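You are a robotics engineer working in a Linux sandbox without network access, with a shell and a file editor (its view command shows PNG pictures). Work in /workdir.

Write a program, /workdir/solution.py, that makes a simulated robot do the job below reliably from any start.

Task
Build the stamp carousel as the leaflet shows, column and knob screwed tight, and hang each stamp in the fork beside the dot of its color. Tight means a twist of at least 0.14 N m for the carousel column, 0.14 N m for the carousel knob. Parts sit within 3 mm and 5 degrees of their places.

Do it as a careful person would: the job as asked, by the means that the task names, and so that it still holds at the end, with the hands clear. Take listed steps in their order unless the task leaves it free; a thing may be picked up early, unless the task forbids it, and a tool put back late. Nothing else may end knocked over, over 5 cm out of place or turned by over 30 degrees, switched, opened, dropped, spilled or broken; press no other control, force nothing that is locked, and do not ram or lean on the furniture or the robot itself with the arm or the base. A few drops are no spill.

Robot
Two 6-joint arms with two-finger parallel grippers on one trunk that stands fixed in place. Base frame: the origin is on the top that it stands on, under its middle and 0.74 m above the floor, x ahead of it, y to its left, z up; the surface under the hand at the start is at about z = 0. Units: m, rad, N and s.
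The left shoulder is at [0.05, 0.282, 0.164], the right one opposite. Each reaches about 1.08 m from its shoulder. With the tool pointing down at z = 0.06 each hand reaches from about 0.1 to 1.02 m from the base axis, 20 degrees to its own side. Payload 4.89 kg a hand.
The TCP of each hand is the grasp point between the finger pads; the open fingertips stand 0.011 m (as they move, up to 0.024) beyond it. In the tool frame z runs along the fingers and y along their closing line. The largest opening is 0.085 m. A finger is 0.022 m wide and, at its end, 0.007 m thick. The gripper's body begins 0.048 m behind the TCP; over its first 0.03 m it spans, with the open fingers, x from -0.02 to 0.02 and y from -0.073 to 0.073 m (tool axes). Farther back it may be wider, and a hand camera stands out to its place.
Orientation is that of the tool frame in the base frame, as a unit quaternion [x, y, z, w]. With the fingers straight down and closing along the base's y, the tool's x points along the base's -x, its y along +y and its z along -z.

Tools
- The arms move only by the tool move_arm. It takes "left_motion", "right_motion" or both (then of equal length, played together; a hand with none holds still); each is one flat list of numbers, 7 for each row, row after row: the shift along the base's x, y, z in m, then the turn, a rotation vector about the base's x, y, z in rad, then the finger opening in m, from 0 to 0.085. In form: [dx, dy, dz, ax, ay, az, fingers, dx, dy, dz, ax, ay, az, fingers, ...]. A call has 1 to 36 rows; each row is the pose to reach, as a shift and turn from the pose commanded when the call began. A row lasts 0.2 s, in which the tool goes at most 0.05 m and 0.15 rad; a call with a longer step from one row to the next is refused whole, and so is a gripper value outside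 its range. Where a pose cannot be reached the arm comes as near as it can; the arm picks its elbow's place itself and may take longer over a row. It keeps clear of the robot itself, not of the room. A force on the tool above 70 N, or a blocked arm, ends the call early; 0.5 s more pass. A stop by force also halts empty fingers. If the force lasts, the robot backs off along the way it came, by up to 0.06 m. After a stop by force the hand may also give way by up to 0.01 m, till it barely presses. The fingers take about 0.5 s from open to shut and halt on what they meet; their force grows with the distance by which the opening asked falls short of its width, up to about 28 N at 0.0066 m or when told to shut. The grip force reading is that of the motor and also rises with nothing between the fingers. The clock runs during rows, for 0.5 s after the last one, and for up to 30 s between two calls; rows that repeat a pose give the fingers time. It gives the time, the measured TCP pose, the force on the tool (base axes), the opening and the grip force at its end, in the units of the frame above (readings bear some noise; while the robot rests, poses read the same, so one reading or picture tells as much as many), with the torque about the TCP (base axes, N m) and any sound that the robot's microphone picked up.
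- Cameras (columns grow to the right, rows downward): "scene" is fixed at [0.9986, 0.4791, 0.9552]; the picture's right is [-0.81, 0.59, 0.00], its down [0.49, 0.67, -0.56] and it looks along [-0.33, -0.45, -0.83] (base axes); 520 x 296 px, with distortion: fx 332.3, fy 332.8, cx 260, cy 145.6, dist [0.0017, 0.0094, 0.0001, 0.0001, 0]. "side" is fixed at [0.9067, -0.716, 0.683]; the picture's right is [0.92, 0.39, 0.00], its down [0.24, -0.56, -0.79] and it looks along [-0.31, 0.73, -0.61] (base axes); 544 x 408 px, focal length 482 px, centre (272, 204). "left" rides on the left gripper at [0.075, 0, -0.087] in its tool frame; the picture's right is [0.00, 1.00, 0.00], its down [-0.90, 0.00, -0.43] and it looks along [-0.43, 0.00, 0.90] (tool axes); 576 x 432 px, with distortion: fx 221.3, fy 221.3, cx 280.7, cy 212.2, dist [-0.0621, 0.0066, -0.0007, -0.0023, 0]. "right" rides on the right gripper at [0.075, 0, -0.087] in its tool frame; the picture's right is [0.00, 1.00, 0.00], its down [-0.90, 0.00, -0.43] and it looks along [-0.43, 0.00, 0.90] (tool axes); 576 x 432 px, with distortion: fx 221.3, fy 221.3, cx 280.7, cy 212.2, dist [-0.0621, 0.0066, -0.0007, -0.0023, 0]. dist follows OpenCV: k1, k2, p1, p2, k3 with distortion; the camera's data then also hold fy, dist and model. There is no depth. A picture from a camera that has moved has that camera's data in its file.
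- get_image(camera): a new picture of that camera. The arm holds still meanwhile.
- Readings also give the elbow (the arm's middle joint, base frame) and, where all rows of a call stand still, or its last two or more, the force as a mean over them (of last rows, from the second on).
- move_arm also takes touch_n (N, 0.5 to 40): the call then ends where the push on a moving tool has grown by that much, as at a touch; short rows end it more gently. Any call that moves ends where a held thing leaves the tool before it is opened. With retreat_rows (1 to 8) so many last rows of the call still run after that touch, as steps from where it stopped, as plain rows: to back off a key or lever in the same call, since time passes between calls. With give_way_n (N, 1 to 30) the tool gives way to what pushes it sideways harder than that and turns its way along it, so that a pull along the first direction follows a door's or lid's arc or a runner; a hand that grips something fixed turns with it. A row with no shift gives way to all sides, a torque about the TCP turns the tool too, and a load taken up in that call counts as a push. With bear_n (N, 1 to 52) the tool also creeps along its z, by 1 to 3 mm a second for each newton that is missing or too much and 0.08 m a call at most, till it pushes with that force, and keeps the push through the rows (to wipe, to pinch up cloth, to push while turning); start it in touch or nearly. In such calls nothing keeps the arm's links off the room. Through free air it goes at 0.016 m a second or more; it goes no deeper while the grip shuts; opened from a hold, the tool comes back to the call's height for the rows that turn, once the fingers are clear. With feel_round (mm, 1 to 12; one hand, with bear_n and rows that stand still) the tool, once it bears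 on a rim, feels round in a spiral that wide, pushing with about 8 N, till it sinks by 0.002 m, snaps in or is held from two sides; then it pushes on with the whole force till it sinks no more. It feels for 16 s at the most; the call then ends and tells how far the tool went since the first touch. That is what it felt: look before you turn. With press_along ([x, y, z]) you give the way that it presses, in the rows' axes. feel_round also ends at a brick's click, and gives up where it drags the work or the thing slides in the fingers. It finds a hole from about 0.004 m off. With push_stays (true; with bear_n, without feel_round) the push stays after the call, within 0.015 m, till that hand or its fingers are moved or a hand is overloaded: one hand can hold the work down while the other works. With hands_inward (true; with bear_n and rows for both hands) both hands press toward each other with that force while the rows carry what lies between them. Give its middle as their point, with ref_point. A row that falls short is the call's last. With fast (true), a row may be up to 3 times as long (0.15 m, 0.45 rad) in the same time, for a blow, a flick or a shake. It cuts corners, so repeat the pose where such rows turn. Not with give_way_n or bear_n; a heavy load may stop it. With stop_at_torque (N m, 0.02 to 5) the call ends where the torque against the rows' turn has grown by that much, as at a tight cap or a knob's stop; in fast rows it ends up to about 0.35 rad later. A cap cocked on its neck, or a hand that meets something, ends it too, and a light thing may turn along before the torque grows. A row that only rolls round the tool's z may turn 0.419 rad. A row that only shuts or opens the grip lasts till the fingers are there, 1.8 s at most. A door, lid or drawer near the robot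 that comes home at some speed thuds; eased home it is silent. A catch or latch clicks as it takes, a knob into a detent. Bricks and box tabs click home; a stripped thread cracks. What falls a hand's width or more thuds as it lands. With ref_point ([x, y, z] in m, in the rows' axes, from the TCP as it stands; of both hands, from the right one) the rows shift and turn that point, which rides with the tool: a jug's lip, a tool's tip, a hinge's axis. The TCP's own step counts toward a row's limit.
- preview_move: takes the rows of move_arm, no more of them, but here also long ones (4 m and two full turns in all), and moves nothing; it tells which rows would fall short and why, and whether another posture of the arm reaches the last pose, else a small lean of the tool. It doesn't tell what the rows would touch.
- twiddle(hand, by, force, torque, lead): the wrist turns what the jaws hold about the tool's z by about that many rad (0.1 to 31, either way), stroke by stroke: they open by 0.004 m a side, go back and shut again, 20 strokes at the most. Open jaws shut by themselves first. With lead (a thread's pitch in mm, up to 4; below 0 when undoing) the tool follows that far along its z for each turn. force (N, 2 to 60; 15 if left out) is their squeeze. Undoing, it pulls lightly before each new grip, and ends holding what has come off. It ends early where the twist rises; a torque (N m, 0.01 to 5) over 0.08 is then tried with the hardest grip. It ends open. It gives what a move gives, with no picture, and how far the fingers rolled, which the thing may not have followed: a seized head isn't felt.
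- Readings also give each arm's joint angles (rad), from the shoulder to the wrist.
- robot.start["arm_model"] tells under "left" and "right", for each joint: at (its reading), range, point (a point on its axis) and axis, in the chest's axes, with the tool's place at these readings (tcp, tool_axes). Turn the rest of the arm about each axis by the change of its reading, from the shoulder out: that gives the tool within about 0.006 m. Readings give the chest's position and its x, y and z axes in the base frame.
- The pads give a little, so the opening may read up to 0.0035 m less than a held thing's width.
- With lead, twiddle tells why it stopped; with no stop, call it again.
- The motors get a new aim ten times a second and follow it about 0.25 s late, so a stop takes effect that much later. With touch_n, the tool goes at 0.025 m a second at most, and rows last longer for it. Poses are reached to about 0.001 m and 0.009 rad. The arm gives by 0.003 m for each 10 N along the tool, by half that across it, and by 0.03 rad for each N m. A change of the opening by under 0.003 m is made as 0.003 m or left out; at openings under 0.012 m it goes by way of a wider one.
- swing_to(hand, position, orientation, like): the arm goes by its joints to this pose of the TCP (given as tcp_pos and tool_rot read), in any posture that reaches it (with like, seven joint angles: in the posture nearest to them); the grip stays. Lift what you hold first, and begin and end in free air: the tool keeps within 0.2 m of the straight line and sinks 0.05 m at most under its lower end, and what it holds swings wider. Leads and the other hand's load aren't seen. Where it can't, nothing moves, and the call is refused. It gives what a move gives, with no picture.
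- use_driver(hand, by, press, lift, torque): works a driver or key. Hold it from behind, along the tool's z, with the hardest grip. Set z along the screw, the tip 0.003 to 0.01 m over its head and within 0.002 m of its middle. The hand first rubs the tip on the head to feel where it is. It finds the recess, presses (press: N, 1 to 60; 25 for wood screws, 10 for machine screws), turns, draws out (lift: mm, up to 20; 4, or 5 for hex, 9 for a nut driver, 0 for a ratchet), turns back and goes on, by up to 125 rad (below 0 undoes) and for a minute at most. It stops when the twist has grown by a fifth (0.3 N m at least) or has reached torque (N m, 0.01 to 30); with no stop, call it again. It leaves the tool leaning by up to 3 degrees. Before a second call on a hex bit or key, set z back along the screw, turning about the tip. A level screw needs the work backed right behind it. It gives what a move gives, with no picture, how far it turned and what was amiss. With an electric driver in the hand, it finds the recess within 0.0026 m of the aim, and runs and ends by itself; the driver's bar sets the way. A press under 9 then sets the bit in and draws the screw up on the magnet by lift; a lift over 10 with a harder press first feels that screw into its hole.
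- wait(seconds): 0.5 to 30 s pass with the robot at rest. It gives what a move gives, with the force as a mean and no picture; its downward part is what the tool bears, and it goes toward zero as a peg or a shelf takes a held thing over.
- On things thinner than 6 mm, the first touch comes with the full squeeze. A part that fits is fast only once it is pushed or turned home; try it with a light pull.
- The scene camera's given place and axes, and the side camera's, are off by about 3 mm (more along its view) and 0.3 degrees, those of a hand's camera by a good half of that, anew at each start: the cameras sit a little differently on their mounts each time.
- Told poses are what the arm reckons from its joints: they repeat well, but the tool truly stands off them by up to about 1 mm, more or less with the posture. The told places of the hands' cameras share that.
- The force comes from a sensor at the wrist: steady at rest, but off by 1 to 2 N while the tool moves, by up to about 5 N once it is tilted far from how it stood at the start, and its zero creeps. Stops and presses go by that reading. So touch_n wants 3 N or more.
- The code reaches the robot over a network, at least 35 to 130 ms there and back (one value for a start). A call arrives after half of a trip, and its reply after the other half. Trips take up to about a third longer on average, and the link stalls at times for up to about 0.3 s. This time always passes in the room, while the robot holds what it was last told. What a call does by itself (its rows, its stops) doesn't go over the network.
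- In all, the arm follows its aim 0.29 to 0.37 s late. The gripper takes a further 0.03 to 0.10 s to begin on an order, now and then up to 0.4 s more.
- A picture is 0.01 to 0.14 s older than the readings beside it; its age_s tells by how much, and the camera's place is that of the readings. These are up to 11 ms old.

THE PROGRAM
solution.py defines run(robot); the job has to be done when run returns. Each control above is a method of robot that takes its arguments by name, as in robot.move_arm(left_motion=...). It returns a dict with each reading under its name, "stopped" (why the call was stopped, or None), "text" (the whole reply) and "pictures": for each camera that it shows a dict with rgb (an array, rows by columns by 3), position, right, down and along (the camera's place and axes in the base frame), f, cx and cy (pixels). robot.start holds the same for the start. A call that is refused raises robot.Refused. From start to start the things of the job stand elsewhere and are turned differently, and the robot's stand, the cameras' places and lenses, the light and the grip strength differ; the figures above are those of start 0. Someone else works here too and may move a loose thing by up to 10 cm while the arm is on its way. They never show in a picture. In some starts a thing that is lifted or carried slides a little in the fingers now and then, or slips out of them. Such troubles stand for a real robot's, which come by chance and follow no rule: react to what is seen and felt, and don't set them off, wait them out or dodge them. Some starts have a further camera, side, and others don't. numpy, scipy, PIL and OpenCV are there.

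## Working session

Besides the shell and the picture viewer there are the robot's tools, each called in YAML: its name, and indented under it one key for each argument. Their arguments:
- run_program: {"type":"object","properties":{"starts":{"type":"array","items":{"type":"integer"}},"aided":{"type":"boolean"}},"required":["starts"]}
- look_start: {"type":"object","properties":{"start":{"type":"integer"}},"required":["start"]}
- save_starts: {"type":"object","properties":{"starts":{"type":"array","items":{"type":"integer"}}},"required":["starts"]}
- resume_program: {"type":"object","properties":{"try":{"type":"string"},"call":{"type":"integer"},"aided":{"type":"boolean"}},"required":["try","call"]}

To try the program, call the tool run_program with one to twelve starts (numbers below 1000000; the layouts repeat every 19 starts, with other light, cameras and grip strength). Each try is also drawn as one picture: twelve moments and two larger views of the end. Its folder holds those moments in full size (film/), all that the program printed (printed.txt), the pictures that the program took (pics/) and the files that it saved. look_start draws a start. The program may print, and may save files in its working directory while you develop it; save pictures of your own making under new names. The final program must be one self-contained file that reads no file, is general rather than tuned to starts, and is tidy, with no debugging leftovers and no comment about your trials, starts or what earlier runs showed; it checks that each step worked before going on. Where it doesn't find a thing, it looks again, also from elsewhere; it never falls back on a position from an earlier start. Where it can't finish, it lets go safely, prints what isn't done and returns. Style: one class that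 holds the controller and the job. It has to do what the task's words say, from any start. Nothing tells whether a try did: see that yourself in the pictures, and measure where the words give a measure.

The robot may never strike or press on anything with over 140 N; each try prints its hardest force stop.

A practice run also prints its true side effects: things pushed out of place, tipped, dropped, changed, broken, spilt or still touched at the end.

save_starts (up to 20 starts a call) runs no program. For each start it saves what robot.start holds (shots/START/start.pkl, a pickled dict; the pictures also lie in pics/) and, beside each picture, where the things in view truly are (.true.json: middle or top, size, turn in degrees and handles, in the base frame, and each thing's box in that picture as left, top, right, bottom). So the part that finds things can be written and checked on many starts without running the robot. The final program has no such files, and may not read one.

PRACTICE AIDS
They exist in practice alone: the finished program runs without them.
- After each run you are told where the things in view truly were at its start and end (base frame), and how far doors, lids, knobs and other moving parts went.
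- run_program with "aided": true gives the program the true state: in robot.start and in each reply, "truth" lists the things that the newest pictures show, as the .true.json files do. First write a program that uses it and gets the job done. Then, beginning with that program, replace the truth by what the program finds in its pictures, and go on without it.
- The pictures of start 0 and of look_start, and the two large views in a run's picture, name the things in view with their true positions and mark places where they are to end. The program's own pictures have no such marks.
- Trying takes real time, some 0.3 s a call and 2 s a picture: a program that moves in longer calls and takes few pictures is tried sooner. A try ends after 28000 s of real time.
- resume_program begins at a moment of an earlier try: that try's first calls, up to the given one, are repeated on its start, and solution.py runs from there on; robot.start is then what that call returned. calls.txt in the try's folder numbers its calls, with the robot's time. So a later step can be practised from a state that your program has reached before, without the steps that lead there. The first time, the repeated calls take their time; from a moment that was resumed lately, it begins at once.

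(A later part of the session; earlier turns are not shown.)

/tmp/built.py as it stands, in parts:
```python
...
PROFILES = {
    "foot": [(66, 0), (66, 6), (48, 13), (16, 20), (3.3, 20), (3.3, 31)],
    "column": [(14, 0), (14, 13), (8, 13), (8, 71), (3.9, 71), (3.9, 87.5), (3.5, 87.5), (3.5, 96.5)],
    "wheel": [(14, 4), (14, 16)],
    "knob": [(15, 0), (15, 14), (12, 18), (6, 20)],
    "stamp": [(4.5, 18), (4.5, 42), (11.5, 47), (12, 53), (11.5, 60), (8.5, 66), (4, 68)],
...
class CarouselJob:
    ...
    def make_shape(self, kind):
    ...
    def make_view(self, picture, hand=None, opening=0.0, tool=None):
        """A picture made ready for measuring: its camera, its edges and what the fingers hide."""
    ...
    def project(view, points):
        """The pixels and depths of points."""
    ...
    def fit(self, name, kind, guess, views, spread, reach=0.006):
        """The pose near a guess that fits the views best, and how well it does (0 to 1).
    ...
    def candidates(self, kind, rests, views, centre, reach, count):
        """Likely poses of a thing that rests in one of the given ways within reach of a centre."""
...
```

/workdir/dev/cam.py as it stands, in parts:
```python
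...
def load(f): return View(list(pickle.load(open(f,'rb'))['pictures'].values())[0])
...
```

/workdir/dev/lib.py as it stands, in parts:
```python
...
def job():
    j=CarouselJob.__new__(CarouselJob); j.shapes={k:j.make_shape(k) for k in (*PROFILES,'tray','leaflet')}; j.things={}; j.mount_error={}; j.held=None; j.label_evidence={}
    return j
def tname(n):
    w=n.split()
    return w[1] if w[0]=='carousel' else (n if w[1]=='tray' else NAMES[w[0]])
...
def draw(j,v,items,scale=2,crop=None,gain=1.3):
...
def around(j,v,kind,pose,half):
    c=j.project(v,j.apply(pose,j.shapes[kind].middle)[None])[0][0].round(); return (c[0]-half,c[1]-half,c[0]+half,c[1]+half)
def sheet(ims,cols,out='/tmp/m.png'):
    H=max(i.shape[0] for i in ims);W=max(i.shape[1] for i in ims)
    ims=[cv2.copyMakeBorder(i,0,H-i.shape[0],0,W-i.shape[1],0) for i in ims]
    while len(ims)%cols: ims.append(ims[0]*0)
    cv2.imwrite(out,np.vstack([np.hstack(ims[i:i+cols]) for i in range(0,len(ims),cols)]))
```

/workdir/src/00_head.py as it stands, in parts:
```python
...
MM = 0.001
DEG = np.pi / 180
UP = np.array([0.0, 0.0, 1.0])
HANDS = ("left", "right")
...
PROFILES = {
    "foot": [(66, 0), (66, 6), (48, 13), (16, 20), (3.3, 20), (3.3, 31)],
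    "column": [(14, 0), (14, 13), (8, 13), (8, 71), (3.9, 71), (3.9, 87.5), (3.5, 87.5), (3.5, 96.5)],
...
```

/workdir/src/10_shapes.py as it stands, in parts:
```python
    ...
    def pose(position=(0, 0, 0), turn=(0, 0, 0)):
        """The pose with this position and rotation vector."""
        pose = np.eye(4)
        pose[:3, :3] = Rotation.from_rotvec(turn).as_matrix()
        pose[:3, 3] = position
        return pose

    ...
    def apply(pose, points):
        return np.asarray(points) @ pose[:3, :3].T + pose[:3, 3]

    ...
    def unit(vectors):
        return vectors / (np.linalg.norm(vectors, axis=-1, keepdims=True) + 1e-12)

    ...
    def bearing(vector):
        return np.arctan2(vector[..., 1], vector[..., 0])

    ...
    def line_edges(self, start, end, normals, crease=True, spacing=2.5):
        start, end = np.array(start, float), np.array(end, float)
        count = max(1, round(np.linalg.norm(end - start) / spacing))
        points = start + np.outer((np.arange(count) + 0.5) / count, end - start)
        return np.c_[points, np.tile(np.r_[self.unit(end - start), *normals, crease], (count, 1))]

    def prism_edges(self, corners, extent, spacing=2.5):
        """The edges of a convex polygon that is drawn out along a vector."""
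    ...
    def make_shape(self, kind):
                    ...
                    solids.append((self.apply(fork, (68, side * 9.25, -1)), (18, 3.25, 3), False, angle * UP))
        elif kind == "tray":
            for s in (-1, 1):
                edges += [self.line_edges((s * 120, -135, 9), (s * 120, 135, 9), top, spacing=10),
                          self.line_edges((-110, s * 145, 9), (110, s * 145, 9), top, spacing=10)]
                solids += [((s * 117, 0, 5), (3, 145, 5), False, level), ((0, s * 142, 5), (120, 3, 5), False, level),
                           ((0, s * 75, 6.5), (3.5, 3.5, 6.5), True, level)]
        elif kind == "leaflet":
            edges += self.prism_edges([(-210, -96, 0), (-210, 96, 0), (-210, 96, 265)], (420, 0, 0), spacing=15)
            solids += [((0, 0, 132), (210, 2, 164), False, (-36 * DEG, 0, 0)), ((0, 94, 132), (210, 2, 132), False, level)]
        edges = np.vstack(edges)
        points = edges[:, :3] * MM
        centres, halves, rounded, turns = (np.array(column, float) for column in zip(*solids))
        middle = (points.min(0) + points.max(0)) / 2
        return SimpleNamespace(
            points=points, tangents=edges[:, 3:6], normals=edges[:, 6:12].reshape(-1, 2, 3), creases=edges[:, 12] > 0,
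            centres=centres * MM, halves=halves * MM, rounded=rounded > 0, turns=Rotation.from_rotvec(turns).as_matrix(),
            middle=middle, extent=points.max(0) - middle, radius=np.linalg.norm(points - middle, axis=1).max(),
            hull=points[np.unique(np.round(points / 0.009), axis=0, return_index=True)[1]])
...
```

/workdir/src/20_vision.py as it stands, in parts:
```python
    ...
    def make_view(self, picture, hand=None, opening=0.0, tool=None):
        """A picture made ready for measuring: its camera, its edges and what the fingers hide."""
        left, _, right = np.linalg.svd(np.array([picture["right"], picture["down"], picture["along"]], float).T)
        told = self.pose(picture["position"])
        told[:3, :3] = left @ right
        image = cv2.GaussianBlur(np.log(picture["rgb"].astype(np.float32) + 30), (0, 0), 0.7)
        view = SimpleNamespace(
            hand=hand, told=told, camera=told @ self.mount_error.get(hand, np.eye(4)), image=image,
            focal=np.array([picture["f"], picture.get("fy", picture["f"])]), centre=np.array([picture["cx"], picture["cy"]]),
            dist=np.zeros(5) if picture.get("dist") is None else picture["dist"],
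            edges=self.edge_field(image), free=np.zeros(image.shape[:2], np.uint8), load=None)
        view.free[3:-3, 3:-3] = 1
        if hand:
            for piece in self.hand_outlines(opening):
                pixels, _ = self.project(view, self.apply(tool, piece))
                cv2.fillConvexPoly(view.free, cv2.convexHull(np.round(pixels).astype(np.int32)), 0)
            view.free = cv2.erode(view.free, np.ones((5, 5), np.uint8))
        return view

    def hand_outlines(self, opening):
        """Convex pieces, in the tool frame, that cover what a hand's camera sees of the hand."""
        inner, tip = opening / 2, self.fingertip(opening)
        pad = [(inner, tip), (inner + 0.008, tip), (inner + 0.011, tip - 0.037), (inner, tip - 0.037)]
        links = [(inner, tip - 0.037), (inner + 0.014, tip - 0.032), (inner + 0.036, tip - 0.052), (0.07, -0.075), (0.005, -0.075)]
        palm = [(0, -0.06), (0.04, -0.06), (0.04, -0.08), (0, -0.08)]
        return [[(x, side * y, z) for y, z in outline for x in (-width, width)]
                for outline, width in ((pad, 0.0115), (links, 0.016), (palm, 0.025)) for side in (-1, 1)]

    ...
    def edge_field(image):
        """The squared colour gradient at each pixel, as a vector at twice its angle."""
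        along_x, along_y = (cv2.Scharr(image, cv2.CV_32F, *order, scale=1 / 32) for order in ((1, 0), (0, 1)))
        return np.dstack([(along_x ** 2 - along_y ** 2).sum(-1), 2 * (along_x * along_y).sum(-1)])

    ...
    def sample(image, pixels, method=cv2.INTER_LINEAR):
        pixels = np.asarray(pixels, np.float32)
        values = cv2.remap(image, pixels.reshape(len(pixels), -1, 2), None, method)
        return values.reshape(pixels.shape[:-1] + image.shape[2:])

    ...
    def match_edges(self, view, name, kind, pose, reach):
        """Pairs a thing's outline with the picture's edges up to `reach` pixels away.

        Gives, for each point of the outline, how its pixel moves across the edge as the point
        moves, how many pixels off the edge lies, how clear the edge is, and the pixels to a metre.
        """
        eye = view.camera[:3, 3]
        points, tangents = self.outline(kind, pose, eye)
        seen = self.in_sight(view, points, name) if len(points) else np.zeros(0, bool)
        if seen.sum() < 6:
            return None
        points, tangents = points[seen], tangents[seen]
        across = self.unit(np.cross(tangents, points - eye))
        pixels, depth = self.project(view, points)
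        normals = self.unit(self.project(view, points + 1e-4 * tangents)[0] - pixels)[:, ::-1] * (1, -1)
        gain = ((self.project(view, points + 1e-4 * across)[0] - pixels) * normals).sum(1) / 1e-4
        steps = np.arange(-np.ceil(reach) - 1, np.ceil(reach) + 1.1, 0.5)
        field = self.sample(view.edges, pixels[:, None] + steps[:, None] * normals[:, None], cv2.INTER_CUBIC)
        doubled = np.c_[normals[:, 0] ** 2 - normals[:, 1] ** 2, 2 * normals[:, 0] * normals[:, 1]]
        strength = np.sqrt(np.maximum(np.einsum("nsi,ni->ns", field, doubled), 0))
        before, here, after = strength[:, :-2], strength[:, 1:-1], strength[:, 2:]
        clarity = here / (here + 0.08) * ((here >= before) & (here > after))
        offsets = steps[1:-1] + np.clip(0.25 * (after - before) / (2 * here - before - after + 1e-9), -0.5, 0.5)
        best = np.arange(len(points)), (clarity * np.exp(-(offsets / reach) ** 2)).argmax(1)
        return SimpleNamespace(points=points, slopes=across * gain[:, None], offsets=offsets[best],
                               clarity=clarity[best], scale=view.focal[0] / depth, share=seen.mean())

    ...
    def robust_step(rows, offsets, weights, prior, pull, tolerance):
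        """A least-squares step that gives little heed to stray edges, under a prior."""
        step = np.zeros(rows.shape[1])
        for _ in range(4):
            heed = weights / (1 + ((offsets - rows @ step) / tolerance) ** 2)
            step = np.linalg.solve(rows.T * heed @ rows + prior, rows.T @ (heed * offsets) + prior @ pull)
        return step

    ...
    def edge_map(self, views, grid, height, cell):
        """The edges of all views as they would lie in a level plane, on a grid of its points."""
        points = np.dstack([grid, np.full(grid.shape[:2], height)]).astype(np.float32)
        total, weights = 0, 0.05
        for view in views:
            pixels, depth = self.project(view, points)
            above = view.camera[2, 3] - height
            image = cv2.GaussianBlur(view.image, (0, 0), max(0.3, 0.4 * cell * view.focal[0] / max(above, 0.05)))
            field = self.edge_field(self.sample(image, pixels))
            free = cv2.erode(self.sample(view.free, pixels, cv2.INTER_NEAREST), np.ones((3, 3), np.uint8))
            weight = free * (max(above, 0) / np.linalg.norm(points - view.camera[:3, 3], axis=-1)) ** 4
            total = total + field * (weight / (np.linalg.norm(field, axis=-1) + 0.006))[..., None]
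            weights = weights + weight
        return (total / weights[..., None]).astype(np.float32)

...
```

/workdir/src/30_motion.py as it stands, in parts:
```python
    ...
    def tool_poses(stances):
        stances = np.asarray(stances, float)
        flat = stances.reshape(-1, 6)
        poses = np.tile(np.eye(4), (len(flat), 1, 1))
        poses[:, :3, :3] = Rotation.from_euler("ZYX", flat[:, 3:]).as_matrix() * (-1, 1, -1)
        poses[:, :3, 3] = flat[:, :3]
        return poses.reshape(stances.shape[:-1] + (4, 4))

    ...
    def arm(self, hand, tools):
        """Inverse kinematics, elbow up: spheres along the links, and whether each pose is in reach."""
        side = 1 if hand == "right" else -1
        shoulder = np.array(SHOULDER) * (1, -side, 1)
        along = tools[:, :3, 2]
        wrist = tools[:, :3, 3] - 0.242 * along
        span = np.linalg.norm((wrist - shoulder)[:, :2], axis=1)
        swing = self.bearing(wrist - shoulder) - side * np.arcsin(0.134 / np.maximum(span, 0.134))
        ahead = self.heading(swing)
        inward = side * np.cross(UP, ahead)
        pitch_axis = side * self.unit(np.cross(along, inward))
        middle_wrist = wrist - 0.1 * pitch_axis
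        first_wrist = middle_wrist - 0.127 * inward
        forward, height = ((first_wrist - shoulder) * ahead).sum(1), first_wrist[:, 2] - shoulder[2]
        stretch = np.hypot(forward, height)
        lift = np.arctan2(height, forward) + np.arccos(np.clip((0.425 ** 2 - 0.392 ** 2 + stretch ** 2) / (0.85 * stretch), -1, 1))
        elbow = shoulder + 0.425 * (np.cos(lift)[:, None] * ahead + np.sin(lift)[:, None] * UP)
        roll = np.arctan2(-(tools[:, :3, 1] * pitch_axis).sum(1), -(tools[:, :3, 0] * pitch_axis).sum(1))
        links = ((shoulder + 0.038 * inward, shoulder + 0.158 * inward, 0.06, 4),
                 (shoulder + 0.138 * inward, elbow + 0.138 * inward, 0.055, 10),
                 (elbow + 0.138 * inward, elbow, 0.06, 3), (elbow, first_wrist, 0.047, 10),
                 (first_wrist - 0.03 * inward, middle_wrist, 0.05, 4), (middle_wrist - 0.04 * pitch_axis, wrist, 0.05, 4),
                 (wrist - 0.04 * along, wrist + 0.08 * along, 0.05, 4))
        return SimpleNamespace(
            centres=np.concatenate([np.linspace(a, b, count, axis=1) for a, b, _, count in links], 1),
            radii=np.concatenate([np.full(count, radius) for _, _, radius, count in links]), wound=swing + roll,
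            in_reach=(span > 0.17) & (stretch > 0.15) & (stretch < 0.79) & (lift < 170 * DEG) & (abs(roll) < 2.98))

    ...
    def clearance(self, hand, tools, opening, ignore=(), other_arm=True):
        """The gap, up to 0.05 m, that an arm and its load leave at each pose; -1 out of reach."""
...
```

View /tmp/m.png

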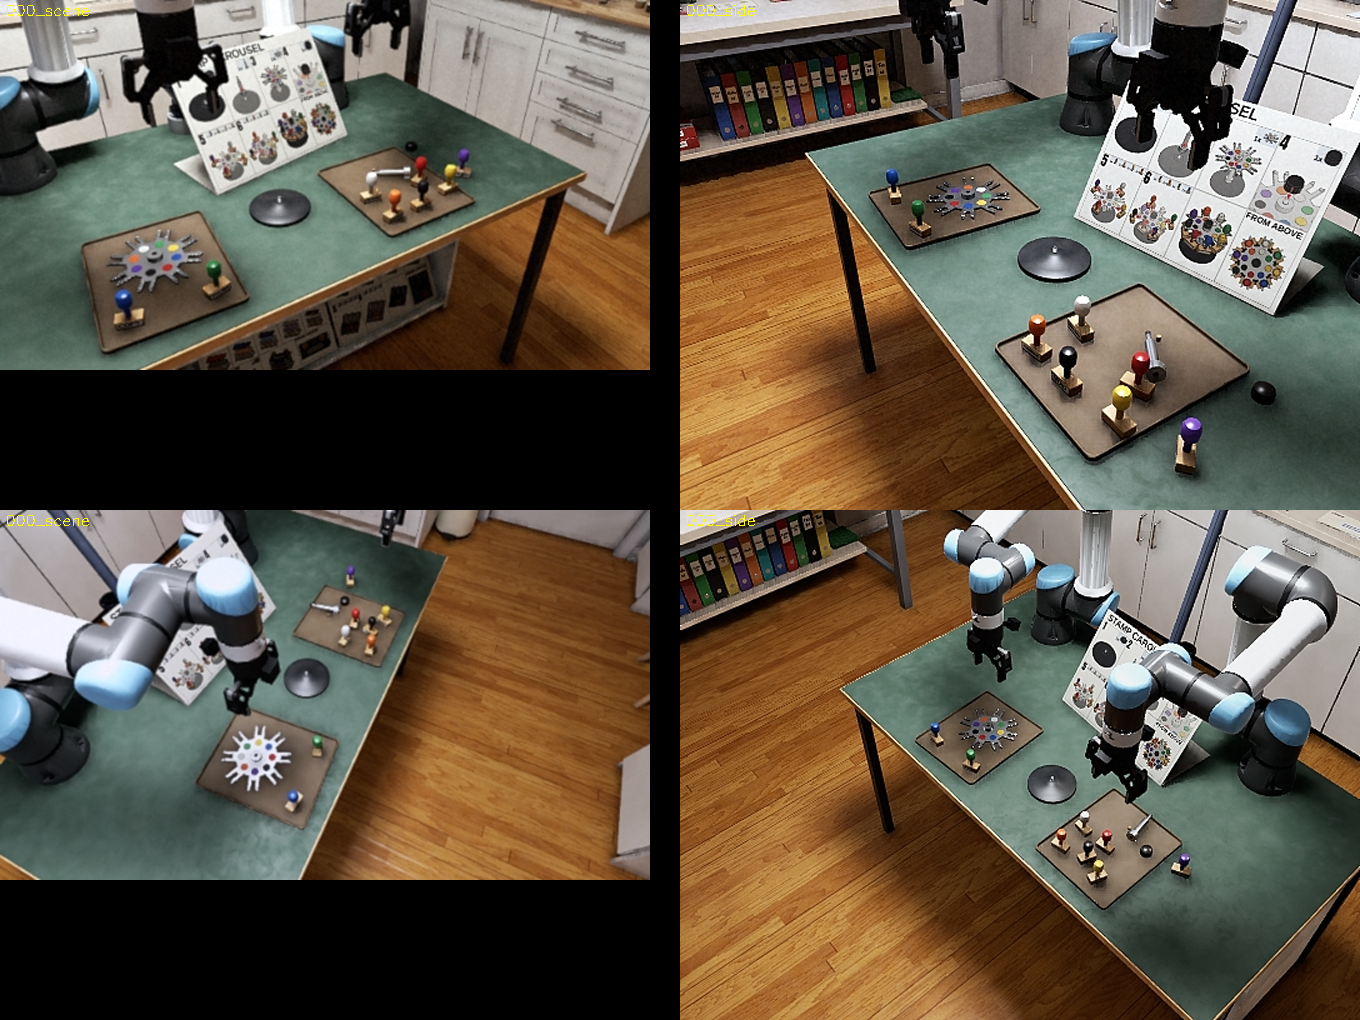

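```bash
cd /workdir/dev && cat >> lib.py <<'E'
from PIL import Image
def loadrun(j,d,tags=None,cam=None):
    meta=pickle.load(open(f'/workdir/runs/{d}/meta.pkl','rb'))
    files=[f for f in sorted(glob.glob(f'/workdir/runs/{d}/pics/*.png'),key=lambda f:int(os.path.basename(f).split('_')[0])) if not os.path.basename(f).startswith('000')]
    assert len(files)>=len(meta),(len(files),len(meta))
    V=[]; T={}
    for m,f in zip(meta,files):
        tr={tname(t['name']):t for t in m['truth'] or []}; T.update(tr)
        if tags and m['tag'] not in tags or cam and m['cam']!=cam: continue
        p=dict(m['picture'],rgb=np.array(Image.open(f).convert('RGB')))
        v=j.make_view(p,m['cam'],m['opening'],m['tool']) if m['cam'] in HANDS else j.make_view(p)
        v.rgb=p['rgb']; v.truth=tr; v.tag=m['tag']; v.meta=m; v.file=f; v.known=dict(T); V.append(v)
    return V,T
E
cat > t4.py <<'E'
from lib import *
j=job(); ims=[]
for d in ('014_start52','014_start51','014_start54'):
    V,T=loadrun(j,d); t=T['leaflet']; P=j.pose((*t['centre'][:2],0),t['yaw']*DEG*UP)
    for v in (V[2],V[4]):
        im=cv2.resize(v.rgb[:,:,::-1],None,fx=1.5,fy=1.5)
        for pts,c in (([(-210,-96,0),(210,-96,0),(210,96,265),(-210,96,265)],(0,0,255)),([(-210,-96,0),(210,-96,0),(210,38,265),(-210,38,265)],(0,255,255)),([(-210,-96,0),(210,-96,0),(210,96,0),(-210,96,0)],(255,0,255))):
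            pts=np.array(pts)*MM; Q=np.vstack([np.linspace(a,b,25) for a,b in zip(pts,np.roll(pts,-1,0))])
            for u in j.project(v,j.apply(P,Q))[0]: cv2.circle(im,(int(u[0]*1.5),int(u[1]*1.5)),1,c,-1)
        ims.append(im[:400])
sheet(ims,2)
E
python t4.py
```

```text
(no output)
```

View /tmp/m.png

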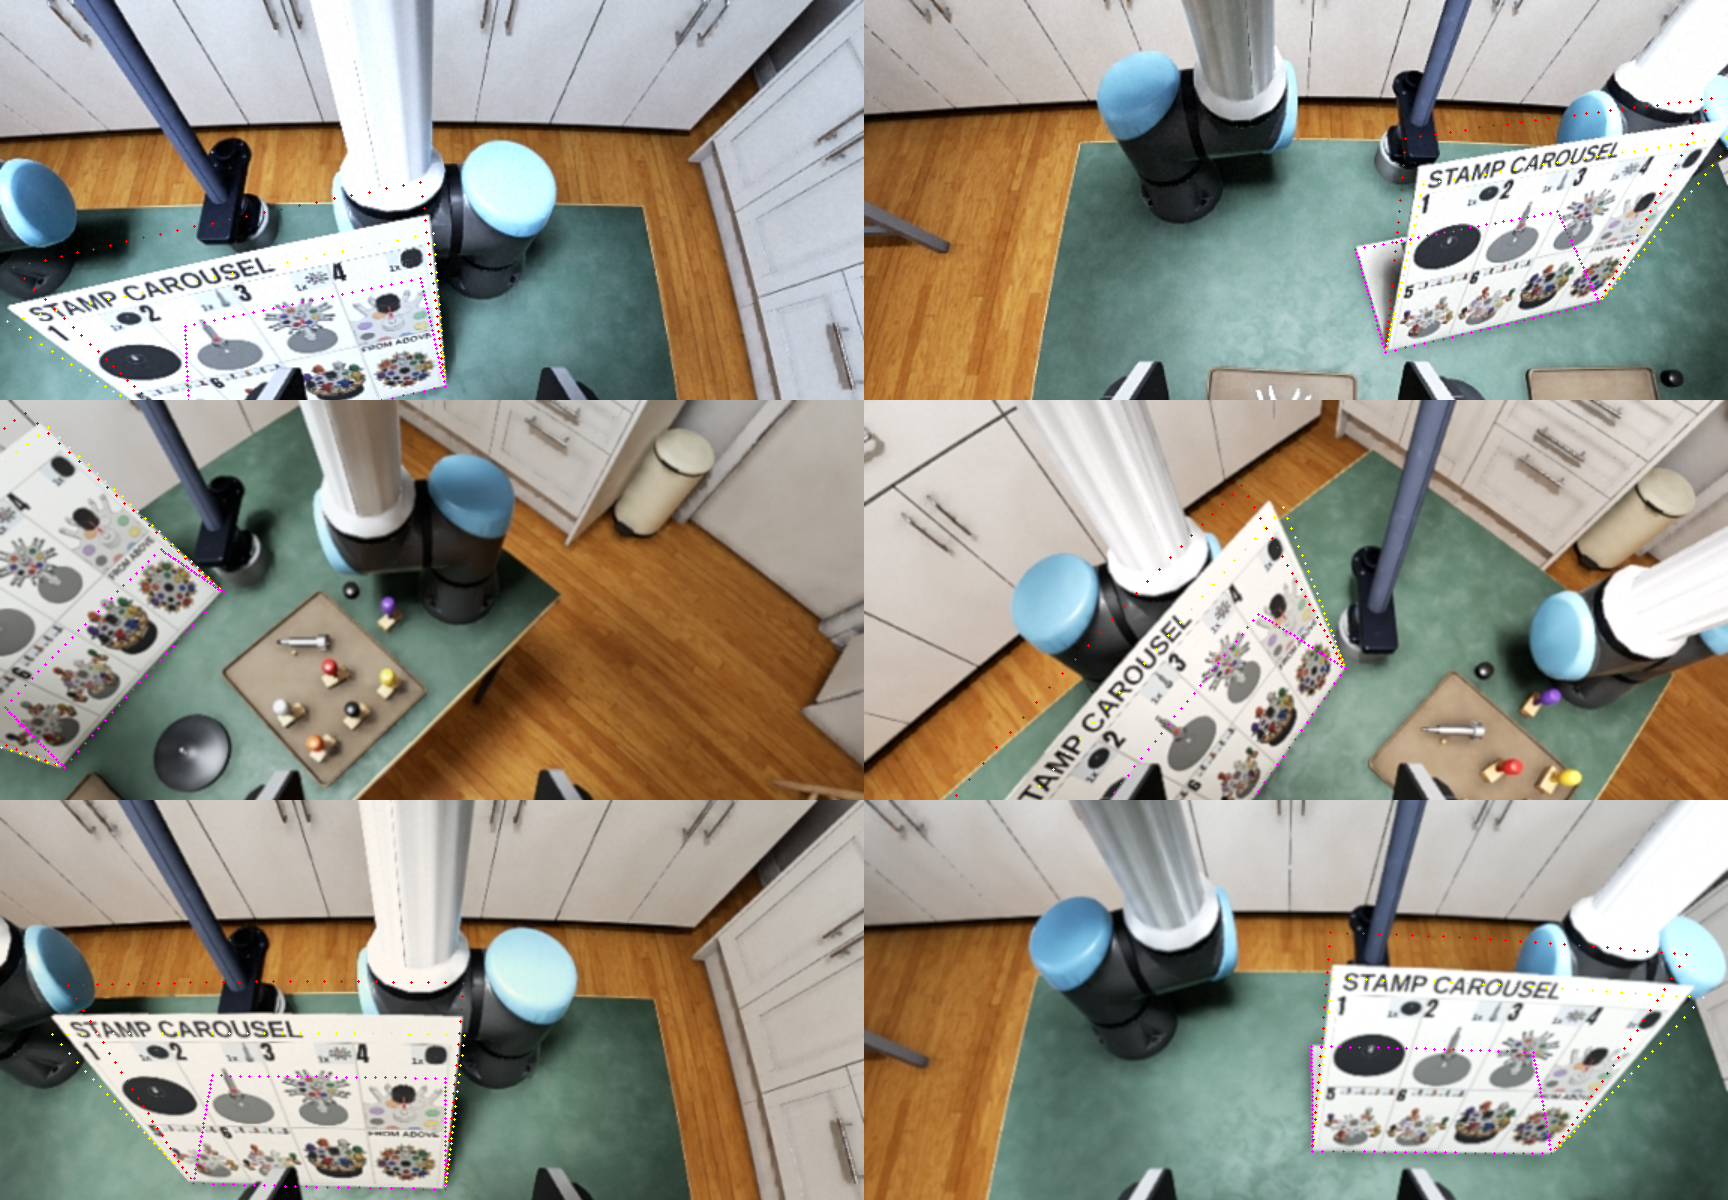

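```bash
cd /workdir && python - <<'E'
p='/workdir/src/10_shapes.py'; s=open(p).read()
a=s.index('            edges += self.prism_edges([(-210'); b=s.index('        edges = np.vstack(edges)')
s=s[:a]+'''            corners = np.array([(-210, -96, 1), (210, -96, 1), (210, 56, 265), (-210, 56, 265)])
            face = self.unit(np.cross((1, 0, 0), corners[2] - corners[1]))
            edges += [self.line_edges(a, b, (face, face), spacing=12) for a, b in zip(corners, np.roll(corners, -1, 0))]
            solids += [((0, -19, 132), (210, 1, 152), False, (-30 * DEG, 0, 0)), ((0, 0, 1), (210, 96, 1), False, level)]
'''+s[b:]
open(p,'w').write(s)
p='/workdir/src/30_motion.py'; s=open(p).read()
s=s.replace("elbow + 0.138 * inward, 0.055, 10)","elbow + 0.138 * inward, 0.052, 16)")
open(p,'w').write(s)
E
cd dev; cat >> lib.py <<'E'
import json
def layout(s):
    T={}
    for f in glob.glob(f'/workdir/shots/{s}/pics/*.true.json'):
        for t in json.load(open(f))['things']: T[tname(t['name'])]=t
    return T
E
cat > t5.py <<'E'
from lib import *
j=job()
yaws=lambda n,span:[j.pose(turn=a*UP) for a in np.arange(n)*span/n]
LF={}
for d in sorted(glob.glob('/workdir/runs/014*')):
    V,T=loadrun(j,os.path.basename(d),['over','scene']); s=int(d.split('start')[1])
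    t0=time.time(); C=j.candidates('leaflet',yaws(90,2*np.pi),V,(.3,0),.45,4); out=[]
    for c in C:
        p,sc=j.fit('x','leaflet',c,V,[.02,.02,.001,.001,.001,.1],reach=.015); out.append((sc,p))
    sc,p=max(out,key=lambda o:o[0]); LF[s%19]=p; t=layout(s%19).get('leaflet')
    print(s,[round(o[0],2) for o in out],p[:2,3].round(3),round(j.bearing(p[:3,0])/DEG,1),t and (t['centre'][:2],t['yaw']),round(time.time()-t0,1))
pickle.dump(LF,open('/tmp/LF.pkl','wb'))
j.state=pickle.load(open(f'/workdir/shots/0/start.pkl','rb'))
for s in range(19):
    T=layout(s); t=T.get('leaflet'); P=j.pose((*t['centre'][:2],0),t['yaw']*DEG*UP) if t else LF.get(s)
    if P is None: print(s,'?'); continue
    j.things={'leaflet':SimpleNamespace(kind='leaflet',pose=P)}; o=[]
    for n,t in T.items():
        if 'tray' in n or n=='leaflet': continue
        c=[j.clearance(h,j.tool_poses([(*t['centre'][:2],z,y,0,0) for y in np.arange(8)*.785 for z in ((.03,.13) if n in('knob','wheel','column') else (.07,.16))]),.04,other_arm=False).reshape(8,2).min(1).max() for h in HANDS]
        if max(c)<.012 or (n=='foot' and min(c)<.012): o.append(f'{n}:{c[0]*1000:.0f}/{c[1]*1000:.0f}')
    print(s,' '.join(o))
E
python t5.py
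```

```text
38 [0.48, 0.17, 0.22, 0.2] [0.201 0.062] 78.6 ([0.202, 0.064], 78.0) 1.2
39 [0.56, 0.39, 0.42, 0.22] [ 0.209 -0.035] 102.4 ([0.21, -0.036], 102.0) 1.1
40 [0.53, 0.22, 0.21, 0.19] [ 0.189 -0.035] 89.9 ([0.191, -0.034], 89.0) 1.1
41 [0.53, 0.21, 0.19, 0.32] [0.193 0.057] 84.7 ([0.192, 0.058], 85.0) 1.1
44 [0.41, 0.0, 0.14, 0.0] [0.235 0.087] 89.1 None 1.1
47 [0.6, 0.26, 0.29, 0.43] [0.204 0.052] 85.7 ([0.204, 0.054], 86.0) 1.1
48 [0.55, 0.35, 0.2, 0.2] [ 0.205 -0.03 ] 80.2 ([0.205, -0.028], 80.0) 1.1
50 [0.54, 0.36, 0.19, 0.25] [0.181 0.005] 91.3 ([0.181, 0.006], 92.0) 1.1
51 [0.66, 0.27, 0.25, 0.25] [ 0.176 -0.237] 145.1 ([0.176, -0.235], 145.0) 1.1
52 [0.5, 0.0, 0.0, 0.25] [0.231 0.129] 102.3 ([0.233, 0.128], 102.0) 1.1
54 [0.37, 0.26, 0.0, 0.16] [0.202 0.112] 88.2 None 1.1
56 [0.39, 0.26, 0.27, 0.25] [0.232 0.018] 80.5 ([0.233, 0.019], 79.0) 1.1
0 yellow:12/-1000 purple:6/-1000
1 
2 blue:-1000/1
3 red:9/-1000 yellow:-14/-1000 orange:1/-1000 purple:-11/-1000 black:-1/-1000 knob:-4/-1000
4 
5 
6 yellow:1/-1000 purple:-0/-1000
7 ?
8 ?
9 yellow:2/-1000 knob:11/-1000
10 blue:-1000/8
11 
12 
13 
14 red:-19/-1000 yellow:-38/-1000 orange:-9/-1000 purple:-45/-1000 black:-21/-1000 knob:-34/-1000
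15 ?
16 red:3/-1000 yellow:-26/-1000 orange:-11/-1000 purple:-15/-1000 black:-19/-1000 knob:-6/-1000
17 
18 
```

```bash
cd /workdir
python - <<'E'
p='/workdir/src/20_vision.py'; s=open(p).read()
s=s.replace('''image = cv2.GaussianBlur(np.log(picture["rgb"].astype(np.float32) + 30), (0, 0), 0.7)''','''rgb = picture["rgb"].astype(np.float32)
        image = cv2.GaussianBlur(rgb @ OPPONENTS, (0, 0), 0.7)''')
s=s.replace("self.mount_error.get(hand, np.eye(4)), image=image,","self.mount_error.get(hand, np.eye(4)), rgb=rgb, image=image,")
s=s.replace("edges=self.edge_field(image), free=","edges=self.edge_field(image), light=cv2.GaussianBlur(image[..., 0], (0, 0), 3) + 30,\n            free=")
s=s.replace('''doubled), 0))
''','''doubled), 0)) / self.sample(view.light, pixels)[:, None]
''')
s=s.replace("here / (here + 0.08)","here / (here + 0.05)")
s=s.replace("field = self.edge_field(self.sample(image, pixels))","field = self.edge_field(self.sample(image, pixels)) / self.sample(view.light, pixels)[..., None] ** 2")
s=s.replace("+ 0.006))[..., None]","+ 0.003))[..., None]")
s=s.replace("(inner + 0.014, tip - 0.032), (inner + 0.036, tip - 0.052), (0.07, -0.075)","(inner + 0.01, tip - 0.032), (inner + 0.031, tip - 0.052), (0.066, -0.075)").replace("(links, 0.016)","(links, 0.014)")
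s+='''
    def calibrate(self, hand, views):
        """Finds how a hand's camera sits on its mount, from views of the foot from all round."""
        foot, error, total = self.things["foot"].pose, np.eye(4), np.zeros(8)
        prior = np.diag(1 / np.array([0.002] * 3 + [0.003] * 3 + [0.02] * 2) ** 2)
        for reach in (7, 5, 3.5, 2.5, 2, 1.5, 1.5):
            rows, offsets, weights = [], [], []
            for view in views:
                view.camera = view.told @ error
                match = self.match_edges(view, "foot", "foot", foot, reach)
                if match:
                    axes, eye = view.camera[:3, :3], view.camera[:3, 3]
                    rows.append(np.c_[-match.slopes @ axes, -np.cross(match.points - eye, match.slopes) @ axes, match.slopes[:, :2]])
                    offsets.append(match.offsets)
                    weights.append(match.clarity ** 2)
            step = self.robust_step(np.vstack(rows), np.concatenate(offsets), np.concatenate(weights), prior, -total, reach / 2.5)
            total += step
            error, foot = error @ self.pose(step[:3], step[3:6]), self.pose((*step[6:], 0)) @ foot
        self.mount_error[hand], self.things["foot"].pose = error, foot
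'''
open(p,'w').write(s)
p='/workdir/src/00_head.py'; s=open(p).read()
s+='OPPONENTS = np.float32([[1 / 3, 1.2, 0.5], [1 / 3, -1.2, 0.5], [1 / 3, 0, -1]])\n'
s=s.replace('"foot": [(66, 0), (66, 6), (48, 13),','"foot": [(66, 0), (66, 8), (48, 14),')
open(p,'w').write(s)
E
cd dev; sed -i "s/v.rgb=p\['rgb'\];/v.raw=p['rgb'];/g; s/v.rgb\[:,:,::-1\]/v.raw[:,:,::-1]/" lib.py; cat >> lib.py <<'E'
def tpose(j,t): return j.pose((*t['centre'][:2],t['foot_top_z'][0]),t['yaw']*DEG*UP)
def calib(j,V,T,verbose=False):
    for h in HANDS:
        F=[v for v in V if v.hand==h and v.tag=='foot']
        if len(F)<4: continue
        keep=j.things; j.things={'foot':SimpleNamespace(kind='foot',pose=tpose(j,T['foot']))}
        j.calibrate(h,F); e=j.mount_error[h]
        for v in V:
            if v.hand==h: v.camera=v.told@e
        j.foot=getattr(j,'foot',{}); j.foot[h]=j.things['foot'].pose
        if verbose: print(h,len(F),'cam',(e[:3,3]*1000).round(2),(Rotation.from_matrix(e[:3,:3]).as_rotvec()/DEG).round(2),'foot err',((j.things['foot'].pose[:2,3]-T['foot']['centre'][:2])*1000).round(2))
        j.things=keep
E
cat > t6.py <<'E'
from lib import *
j=job(); ims=[]
for s in (38,39,40,44,50,56):
    j.mount_error={}; V,T=loadrun(j,f'014_start{s}',['foot']); calib(j,V,T,True)
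    if s in(38,39,44):
        for v in [v for v in V if v.hand=='left'][1::3]: ims.append(draw(j,v,[('x','foot',j.foot['left'])],2.2,around(j,v,'foot',j.foot['left'],105)))
sheet(ims,4)
E
python t6.py
```

```text
left 11 cam [-1.68  1.15  0.82] [0.05 0.2  0.05] foot err [-0.52 -1.11]
right 11 cam [ 1.72 -0.7   1.54] [ 0.02  0.06 -0.05] foot err [-1.31  1.26]
left 11 cam [-1.55 -0.61 -0.9 ] [ 0.05  0.15 -0.12] foot err [-0.81  0.61]
right 11 cam [ 1.24  0.58 -0.71] [-0.14  0.13  0.24] foot err [0.84 2.15]
left 11 cam [-0.82  0.21  1.88] [-0.11  0.06  0.08] foot err [-0.16 -0.6 ]
right 11 cam [ 1.33  0.04 -6.86] [-0.07  0.17 -0.09] foot err [-0.49  0.91]
left 11 cam [-1.71 -0.63  0.09] [-0.14  0.1  -0.05] foot err [-0.53 -0.45]
right 11 cam [ 1.51 -1.5   3.91] [-0.13  0.11 -0.11] foot err [0.71 1.69]
left 11 cam [ 0.69 -0.34 -0.27] [-0.01  0.01 -0.02] foot err [ 1.4  -0.28]
right 11 cam [0.17 0.47 0.52] [-0.17  0.15 -0.23] foot err [-0.5  -1.67]
left 11 cam [-0.25 -0.03 -0.54] [-0.11  0.13  0.23] foot err [0.95 0.03]
right 11 cam [0.47 1.55 2.56] [-0.33  0.23  0.03] foot err [-0.23 -1.45]
```

View /tmp/m.png

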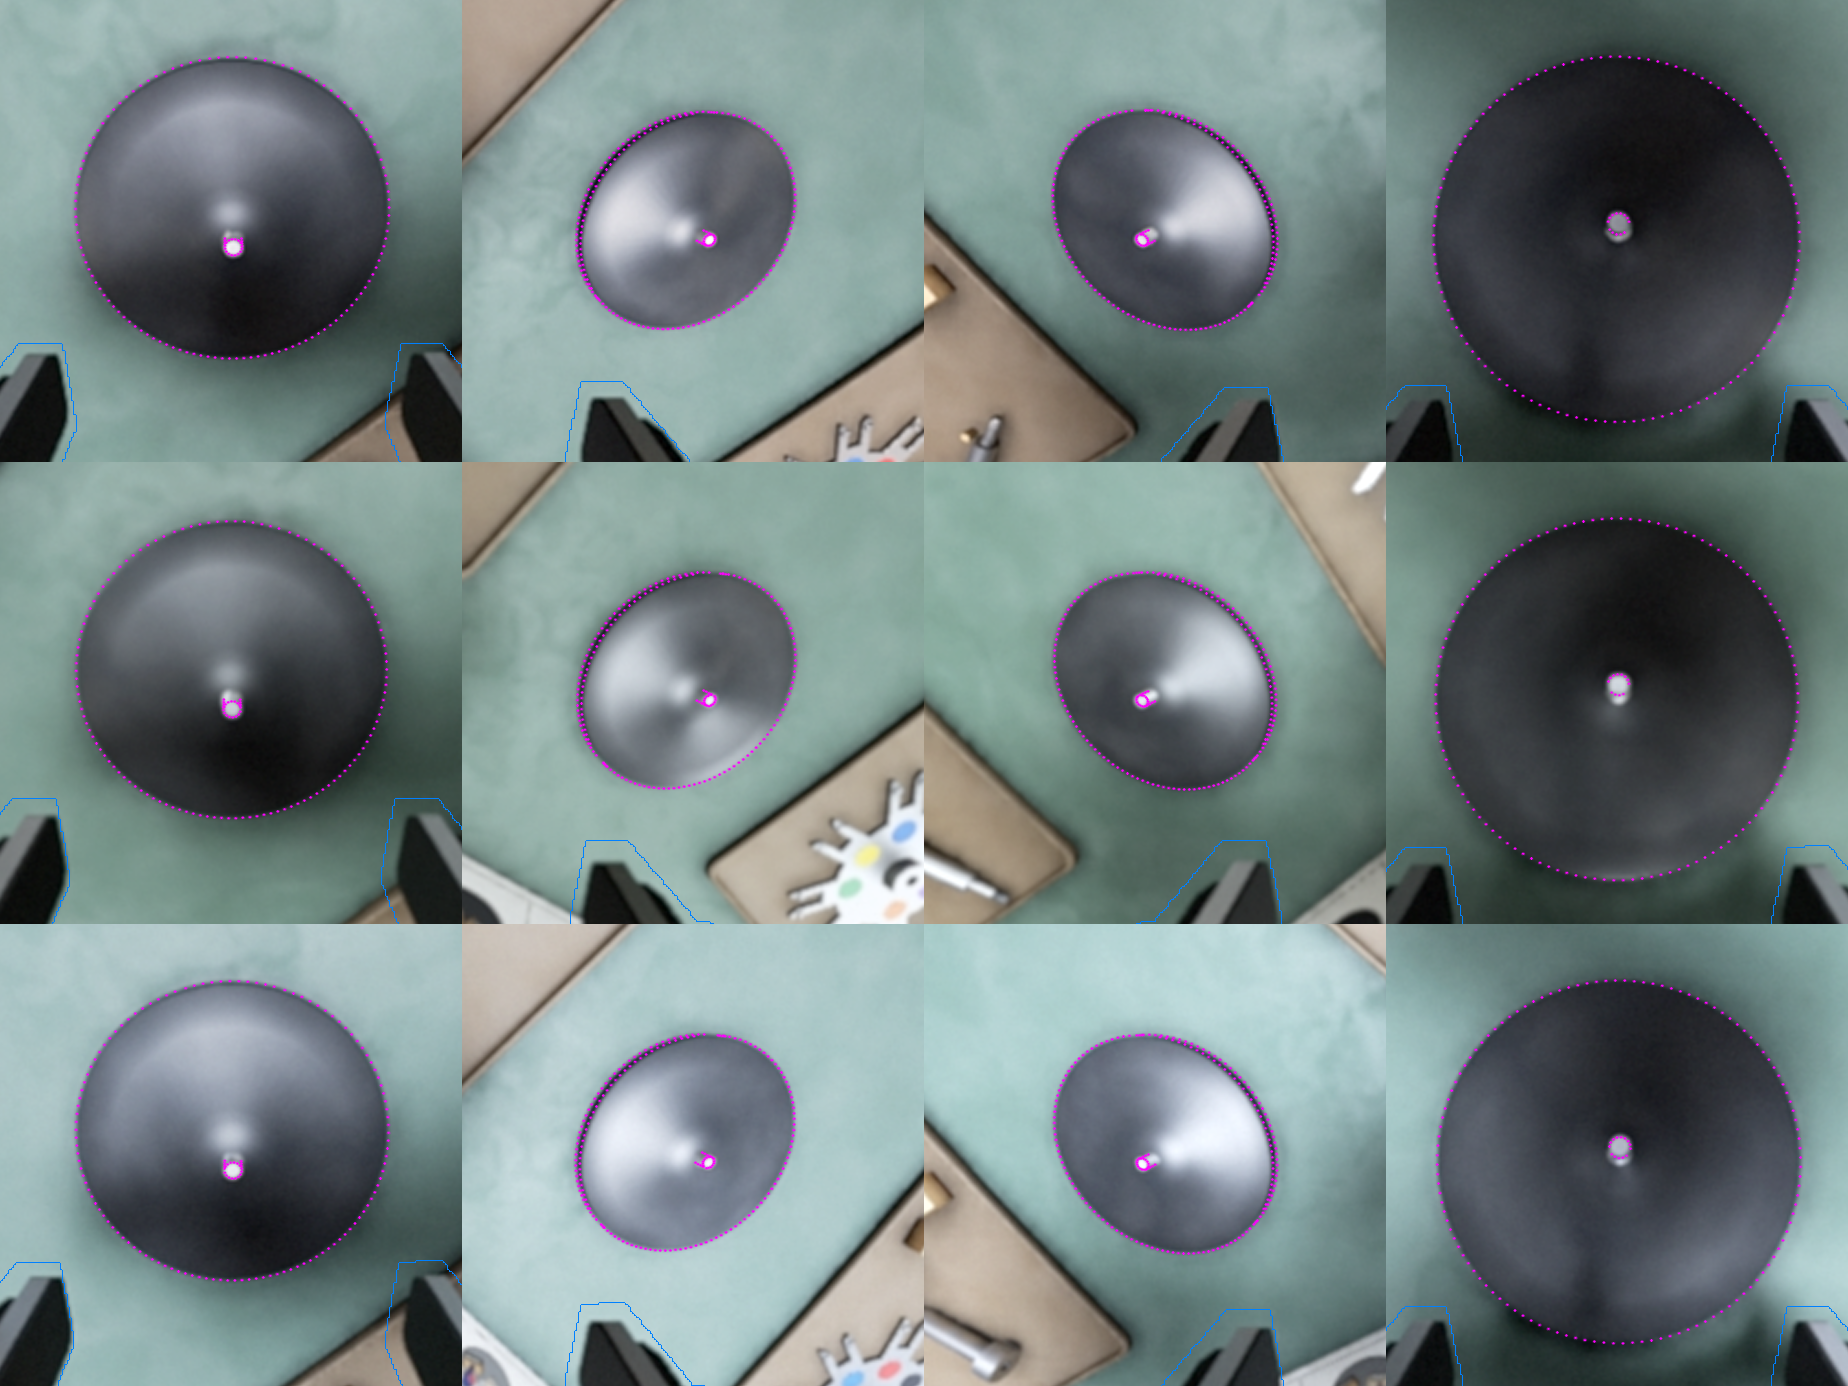

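```bash
cd /workdir/dev; cat > t7.py <<'E'
from lib import *
import built
j=job(); D={}
np.set_printoptions(linewidth=200,suppress=True,precision=1)
for s in (38,39,40,44,50,56):
    j.mount_error={}; V,T=loadrun(j,f'014_start{s}',['foot']); calib(j,V,T); D[s]=V,T
    for h in HANDS:
        o=[]
        for v in V:
            if v.hand==h:
                p,sc=j.fit('x','foot',j.foot[h],[v],[.01,.01,1e-5,1e-5,1e-5,1e-5],.003); o.append((p-j.foot[h])[:2,3]*1000)
        o=np.array(o); print(s,h[0],' '.join(f'{a:+.1f},{b:+.1f}' for a,b in o))
# profile scan
for r,z in ((66,7),(66,8),(66,9),(65.5,8),(65,8),(65,9),(65.5,7),(66.5,8)):
    built.PROFILES['foot'][:2]=[(r,0),(r,z)]; j.shapes['foot']=j.make_shape('foot'); S=[];Z=[]
    for s,(V,T) in D.items():
        calib(j,V,T)
        for h in HANDS: S.append(j.fit('x','foot',j.foot[h],[v for v in V if v.hand==h],[1e-5]*6,.001)[1]); Z.append(j.mount_error[h][:3,3]*1000)
    print(r,z,round(np.mean(S),4),np.mean(Z,0))
E
python t7.py
```

```text
38 l -0.3,-0.0 +0.3,+0.0 +0.1,+0.0 +0.1,-0.0 -0.1,-0.1 -0.3,-0.1 -0.4,+0.3 -0.0,+0.5 +0.0,-0.4 +1.0,-0.1 -0.1,+0.4
38 r +0.0,-0.2 -0.0,+0.0 -0.1,+0.0 +0.0,+0.0 -0.1,+0.1 -0.3,-0.2 -0.4,+0.6 +0.1,+0.2 +0.1,+0.0 +0.3,-0.2 +0.1,-0.1
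39 l -0.0,-0.0 -0.1,-0.1 -0.1,+0.0 -0.0,-0.0 +0.1,-0.0 -0.3,-0.0 -0.2,+0.5 +0.1,+0.7 -0.0,-0.2 +0.7,-0.1 +0.0,+0.0
39 r -0.1,-0.3 +0.1,-0.1 -0.1,-0.0 -0.1,+0.1 +0.1,-0.2 -0.0,-0.0 -0.2,+0.1 +0.4,+0.5 -0.2,+0.0 +0.5,-0.2 -0.0,+0.1
40 l -0.1,-0.0 +0.1,-0.1 +0.1,-0.1 -0.2,-0.1 +0.1,+0.1 -0.2,-0.0 -0.3,+0.4 +0.1,+0.5 -0.1,-0.5 +0.6,+0.0 -0.0,+0.3
40 r -0.0,-0.0 -0.1,-0.1 -0.2,-0.0 -0.1,-0.1 +0.1,-0.0 +0.0,-0.1 -0.1,+0.2 +0.3,+0.1 -0.1,+0.1 +0.3,-0.1 +0.1,+0.1
44 l -0.0,-0.2 +0.0,-0.3 +0.0,+0.2 -0.2,-0.1 +0.2,-0.3 -0.3,-0.1 -0.1,+0.1 +0.0,+0.3 +0.0,+0.0 +1.0,-0.1 +0.0,+0.3
44 r -0.1,+0.0 -0.2,-0.1 +0.0,+0.0 -0.0,+0.1 +0.3,-0.2 +0.0,-0.2 +0.1,+0.1 +0.3,+0.2 -0.2,+0.1 +0.1,-0.4 +0.1,+0.1
50 l -0.0,+0.1 -0.0,+0.2 -0.1,-0.1 -0.1,-0.1 +0.2,-0.2 +0.0,-0.1 -0.1,+0.0 +0.3,+0.1 -0.2,-0.2 +0.6,-0.3 +0.0,+0.4
50 r -0.0,-0.0 -0.1,+0.1 -0.2,+0.2 -0.3,+0.0 +0.4,-0.1 -0.1,-0.5 +0.0,+0.1 +0.4,-0.2 -0.1,-0.1 +0.7,-0.2 -0.0,+0.1
56 l -0.1,+0.1 -0.3,-0.1 +0.0,+0.2 -0.1,-0.0 +0.1,-0.2 +0.1,-0.4 -0.1,+0.0 +0.3,+0.1 +0.0,-0.1 +0.4,-0.1 -0.0,+0.1
56 r -0.2,-0.2 +0.0,+0.1 -0.1,-0.1 -0.1,+0.1 +0.3,-0.0 -0.3,-0.6 -0.1,+0.1 +0.2,-0.1 -0.0,-0.1 +0.7,-0.0 +0.0,+0.3
66 7 0.686 [0.1 0.  1.1]
66 8 0.6976 [0.1 0.  0.2]
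66 9 0.6957 [ 0.1 -0.1 -0.8]
65.5 8 0.7015 [0.1 0.1 1.3]
65 8 0.6724 [0.1 0.1 2.5]
65 9 0.6836 [ 0.1 -0.1  1.5]
65.5 7 0.6818 [0.1 0.2 2.3]
66.5 8 0.6728 [ 0.1 -0.1 -1.1]
```

```bash
cd /workdir/dev; cat > t7.py <<'E'
from lib import *
import built
j=job(); D={}
np.set_printoptions(linewidth=200,suppress=True,precision=2)
for s in (38,39,40,44,50,56):
    D[s]=loadrun(j,f'014_start{s}',['foot'])
tail=[(48,14),(16,20),(3.3,20),(3.3,31)]
for head in ([(66,0),(66,8)],[(66,0),(66,7),(64,9)],[(66,0),(66,6),(65,8),(62,10)],[(66,0),(66,6),(64.5,9)],[(65,0),(66,1),(66,7),(64.5,9)],[(66,2),(66,7),(64.5,9)],[(65.7,0),(65.7,7),(64,9)],[(65.7,0),(65.7,8),(63,10)],[(65.7,0),(65.7,8.5)],[(66,0),(66,5),(64.5,8),(61,10)]):
    built.PROFILES['foot']=head+tail; j.shapes['foot']=j.make_shape('foot'); S=[];Z=[];O=[]
    for s,(V,T) in D.items():
        calib(j,V,T)
        for h in HANDS:
            W=[v for v in V if v.hand==h]
            S.append(j.fit('x','foot',j.foot[h],W,[1e-5]*6,.001)[1]); Z.append(j.mount_error[h][:3,3]*1000)
            O.append([(j.fit('x','foot',j.foot[h],[v],[.01,.01,1e-5,1e-5,1e-5,1e-5],.003)[0]-j.foot[h])[:2,3]*1000 for v in W])
    O=np.array(O); print(head,round(np.mean(S),4),np.mean(Z,0),'rms',np.sqrt((O**2).sum(-1).mean()).round(3),'tilted',O[:,9].mean(0),O[:,9].std(0))
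E
python t7.py
```

```text
[(66, 0), (66, 8)] 0.6976 [0.09 0.02 0.17] rms 0.322 tilted [ 0.57 -0.14] [0.26 0.11]
[(66, 0), (66, 7), (64, 9)] 0.7297 [0.09 0.01 1.02] rms 0.357 tilted [ 0.71 -0.11] [0.23 0.12]
[(66, 0), (66, 6), (65, 8), (62, 10)] 0.7151 [ 0.11 -0.14  1.61] rms 0.461 tilted [ 0.83 -0.08] [0.22 0.12]
[(66, 0), (66, 6), (64.5, 9)] 0.7187 [ 0.11 -0.16  1.46] rms 0.422 tilted [ 0.67 -0.06] [0.22 0.12]
[(65, 0), (66, 1), (66, 7), (64.5, 9)] 0.7315 [ 0.1  -0.    0.97] rms 0.336 tilted [ 0.38 -0.13] [0.21 0.12]
[(66, 2), (66, 7), (64.5, 9)] 0.7247 [0.12 0.06 0.98] rms 0.389 tilted [ 0.25 -0.16] [0.23 0.11]
[(65.7, 0), (65.7, 7), (64, 9)] 0.724 [0.11 0.1  1.7 ] rms 0.437 tilted [ 0.69 -0.12] [0.23 0.12]
[(65.7, 0), (65.7, 8), (63, 10)] 0.7376 [0.1  0.09 0.8 ] rms 0.298 tilted [ 0.45 -0.14] [0.25 0.11]
[(65.7, 0), (65.7, 8.5)] 0.7075 [0.1  0.04 0.38] rms 0.266 tilted [ 0.45 -0.17] [0.26 0.12]
[(66, 0), (66, 5), (64.5, 8), (61, 10)] 0.6853 [ 0.12 -0.34  2.29] rms 0.61 tilted [ 0.98 -0.06] [0.22 0.13]
```

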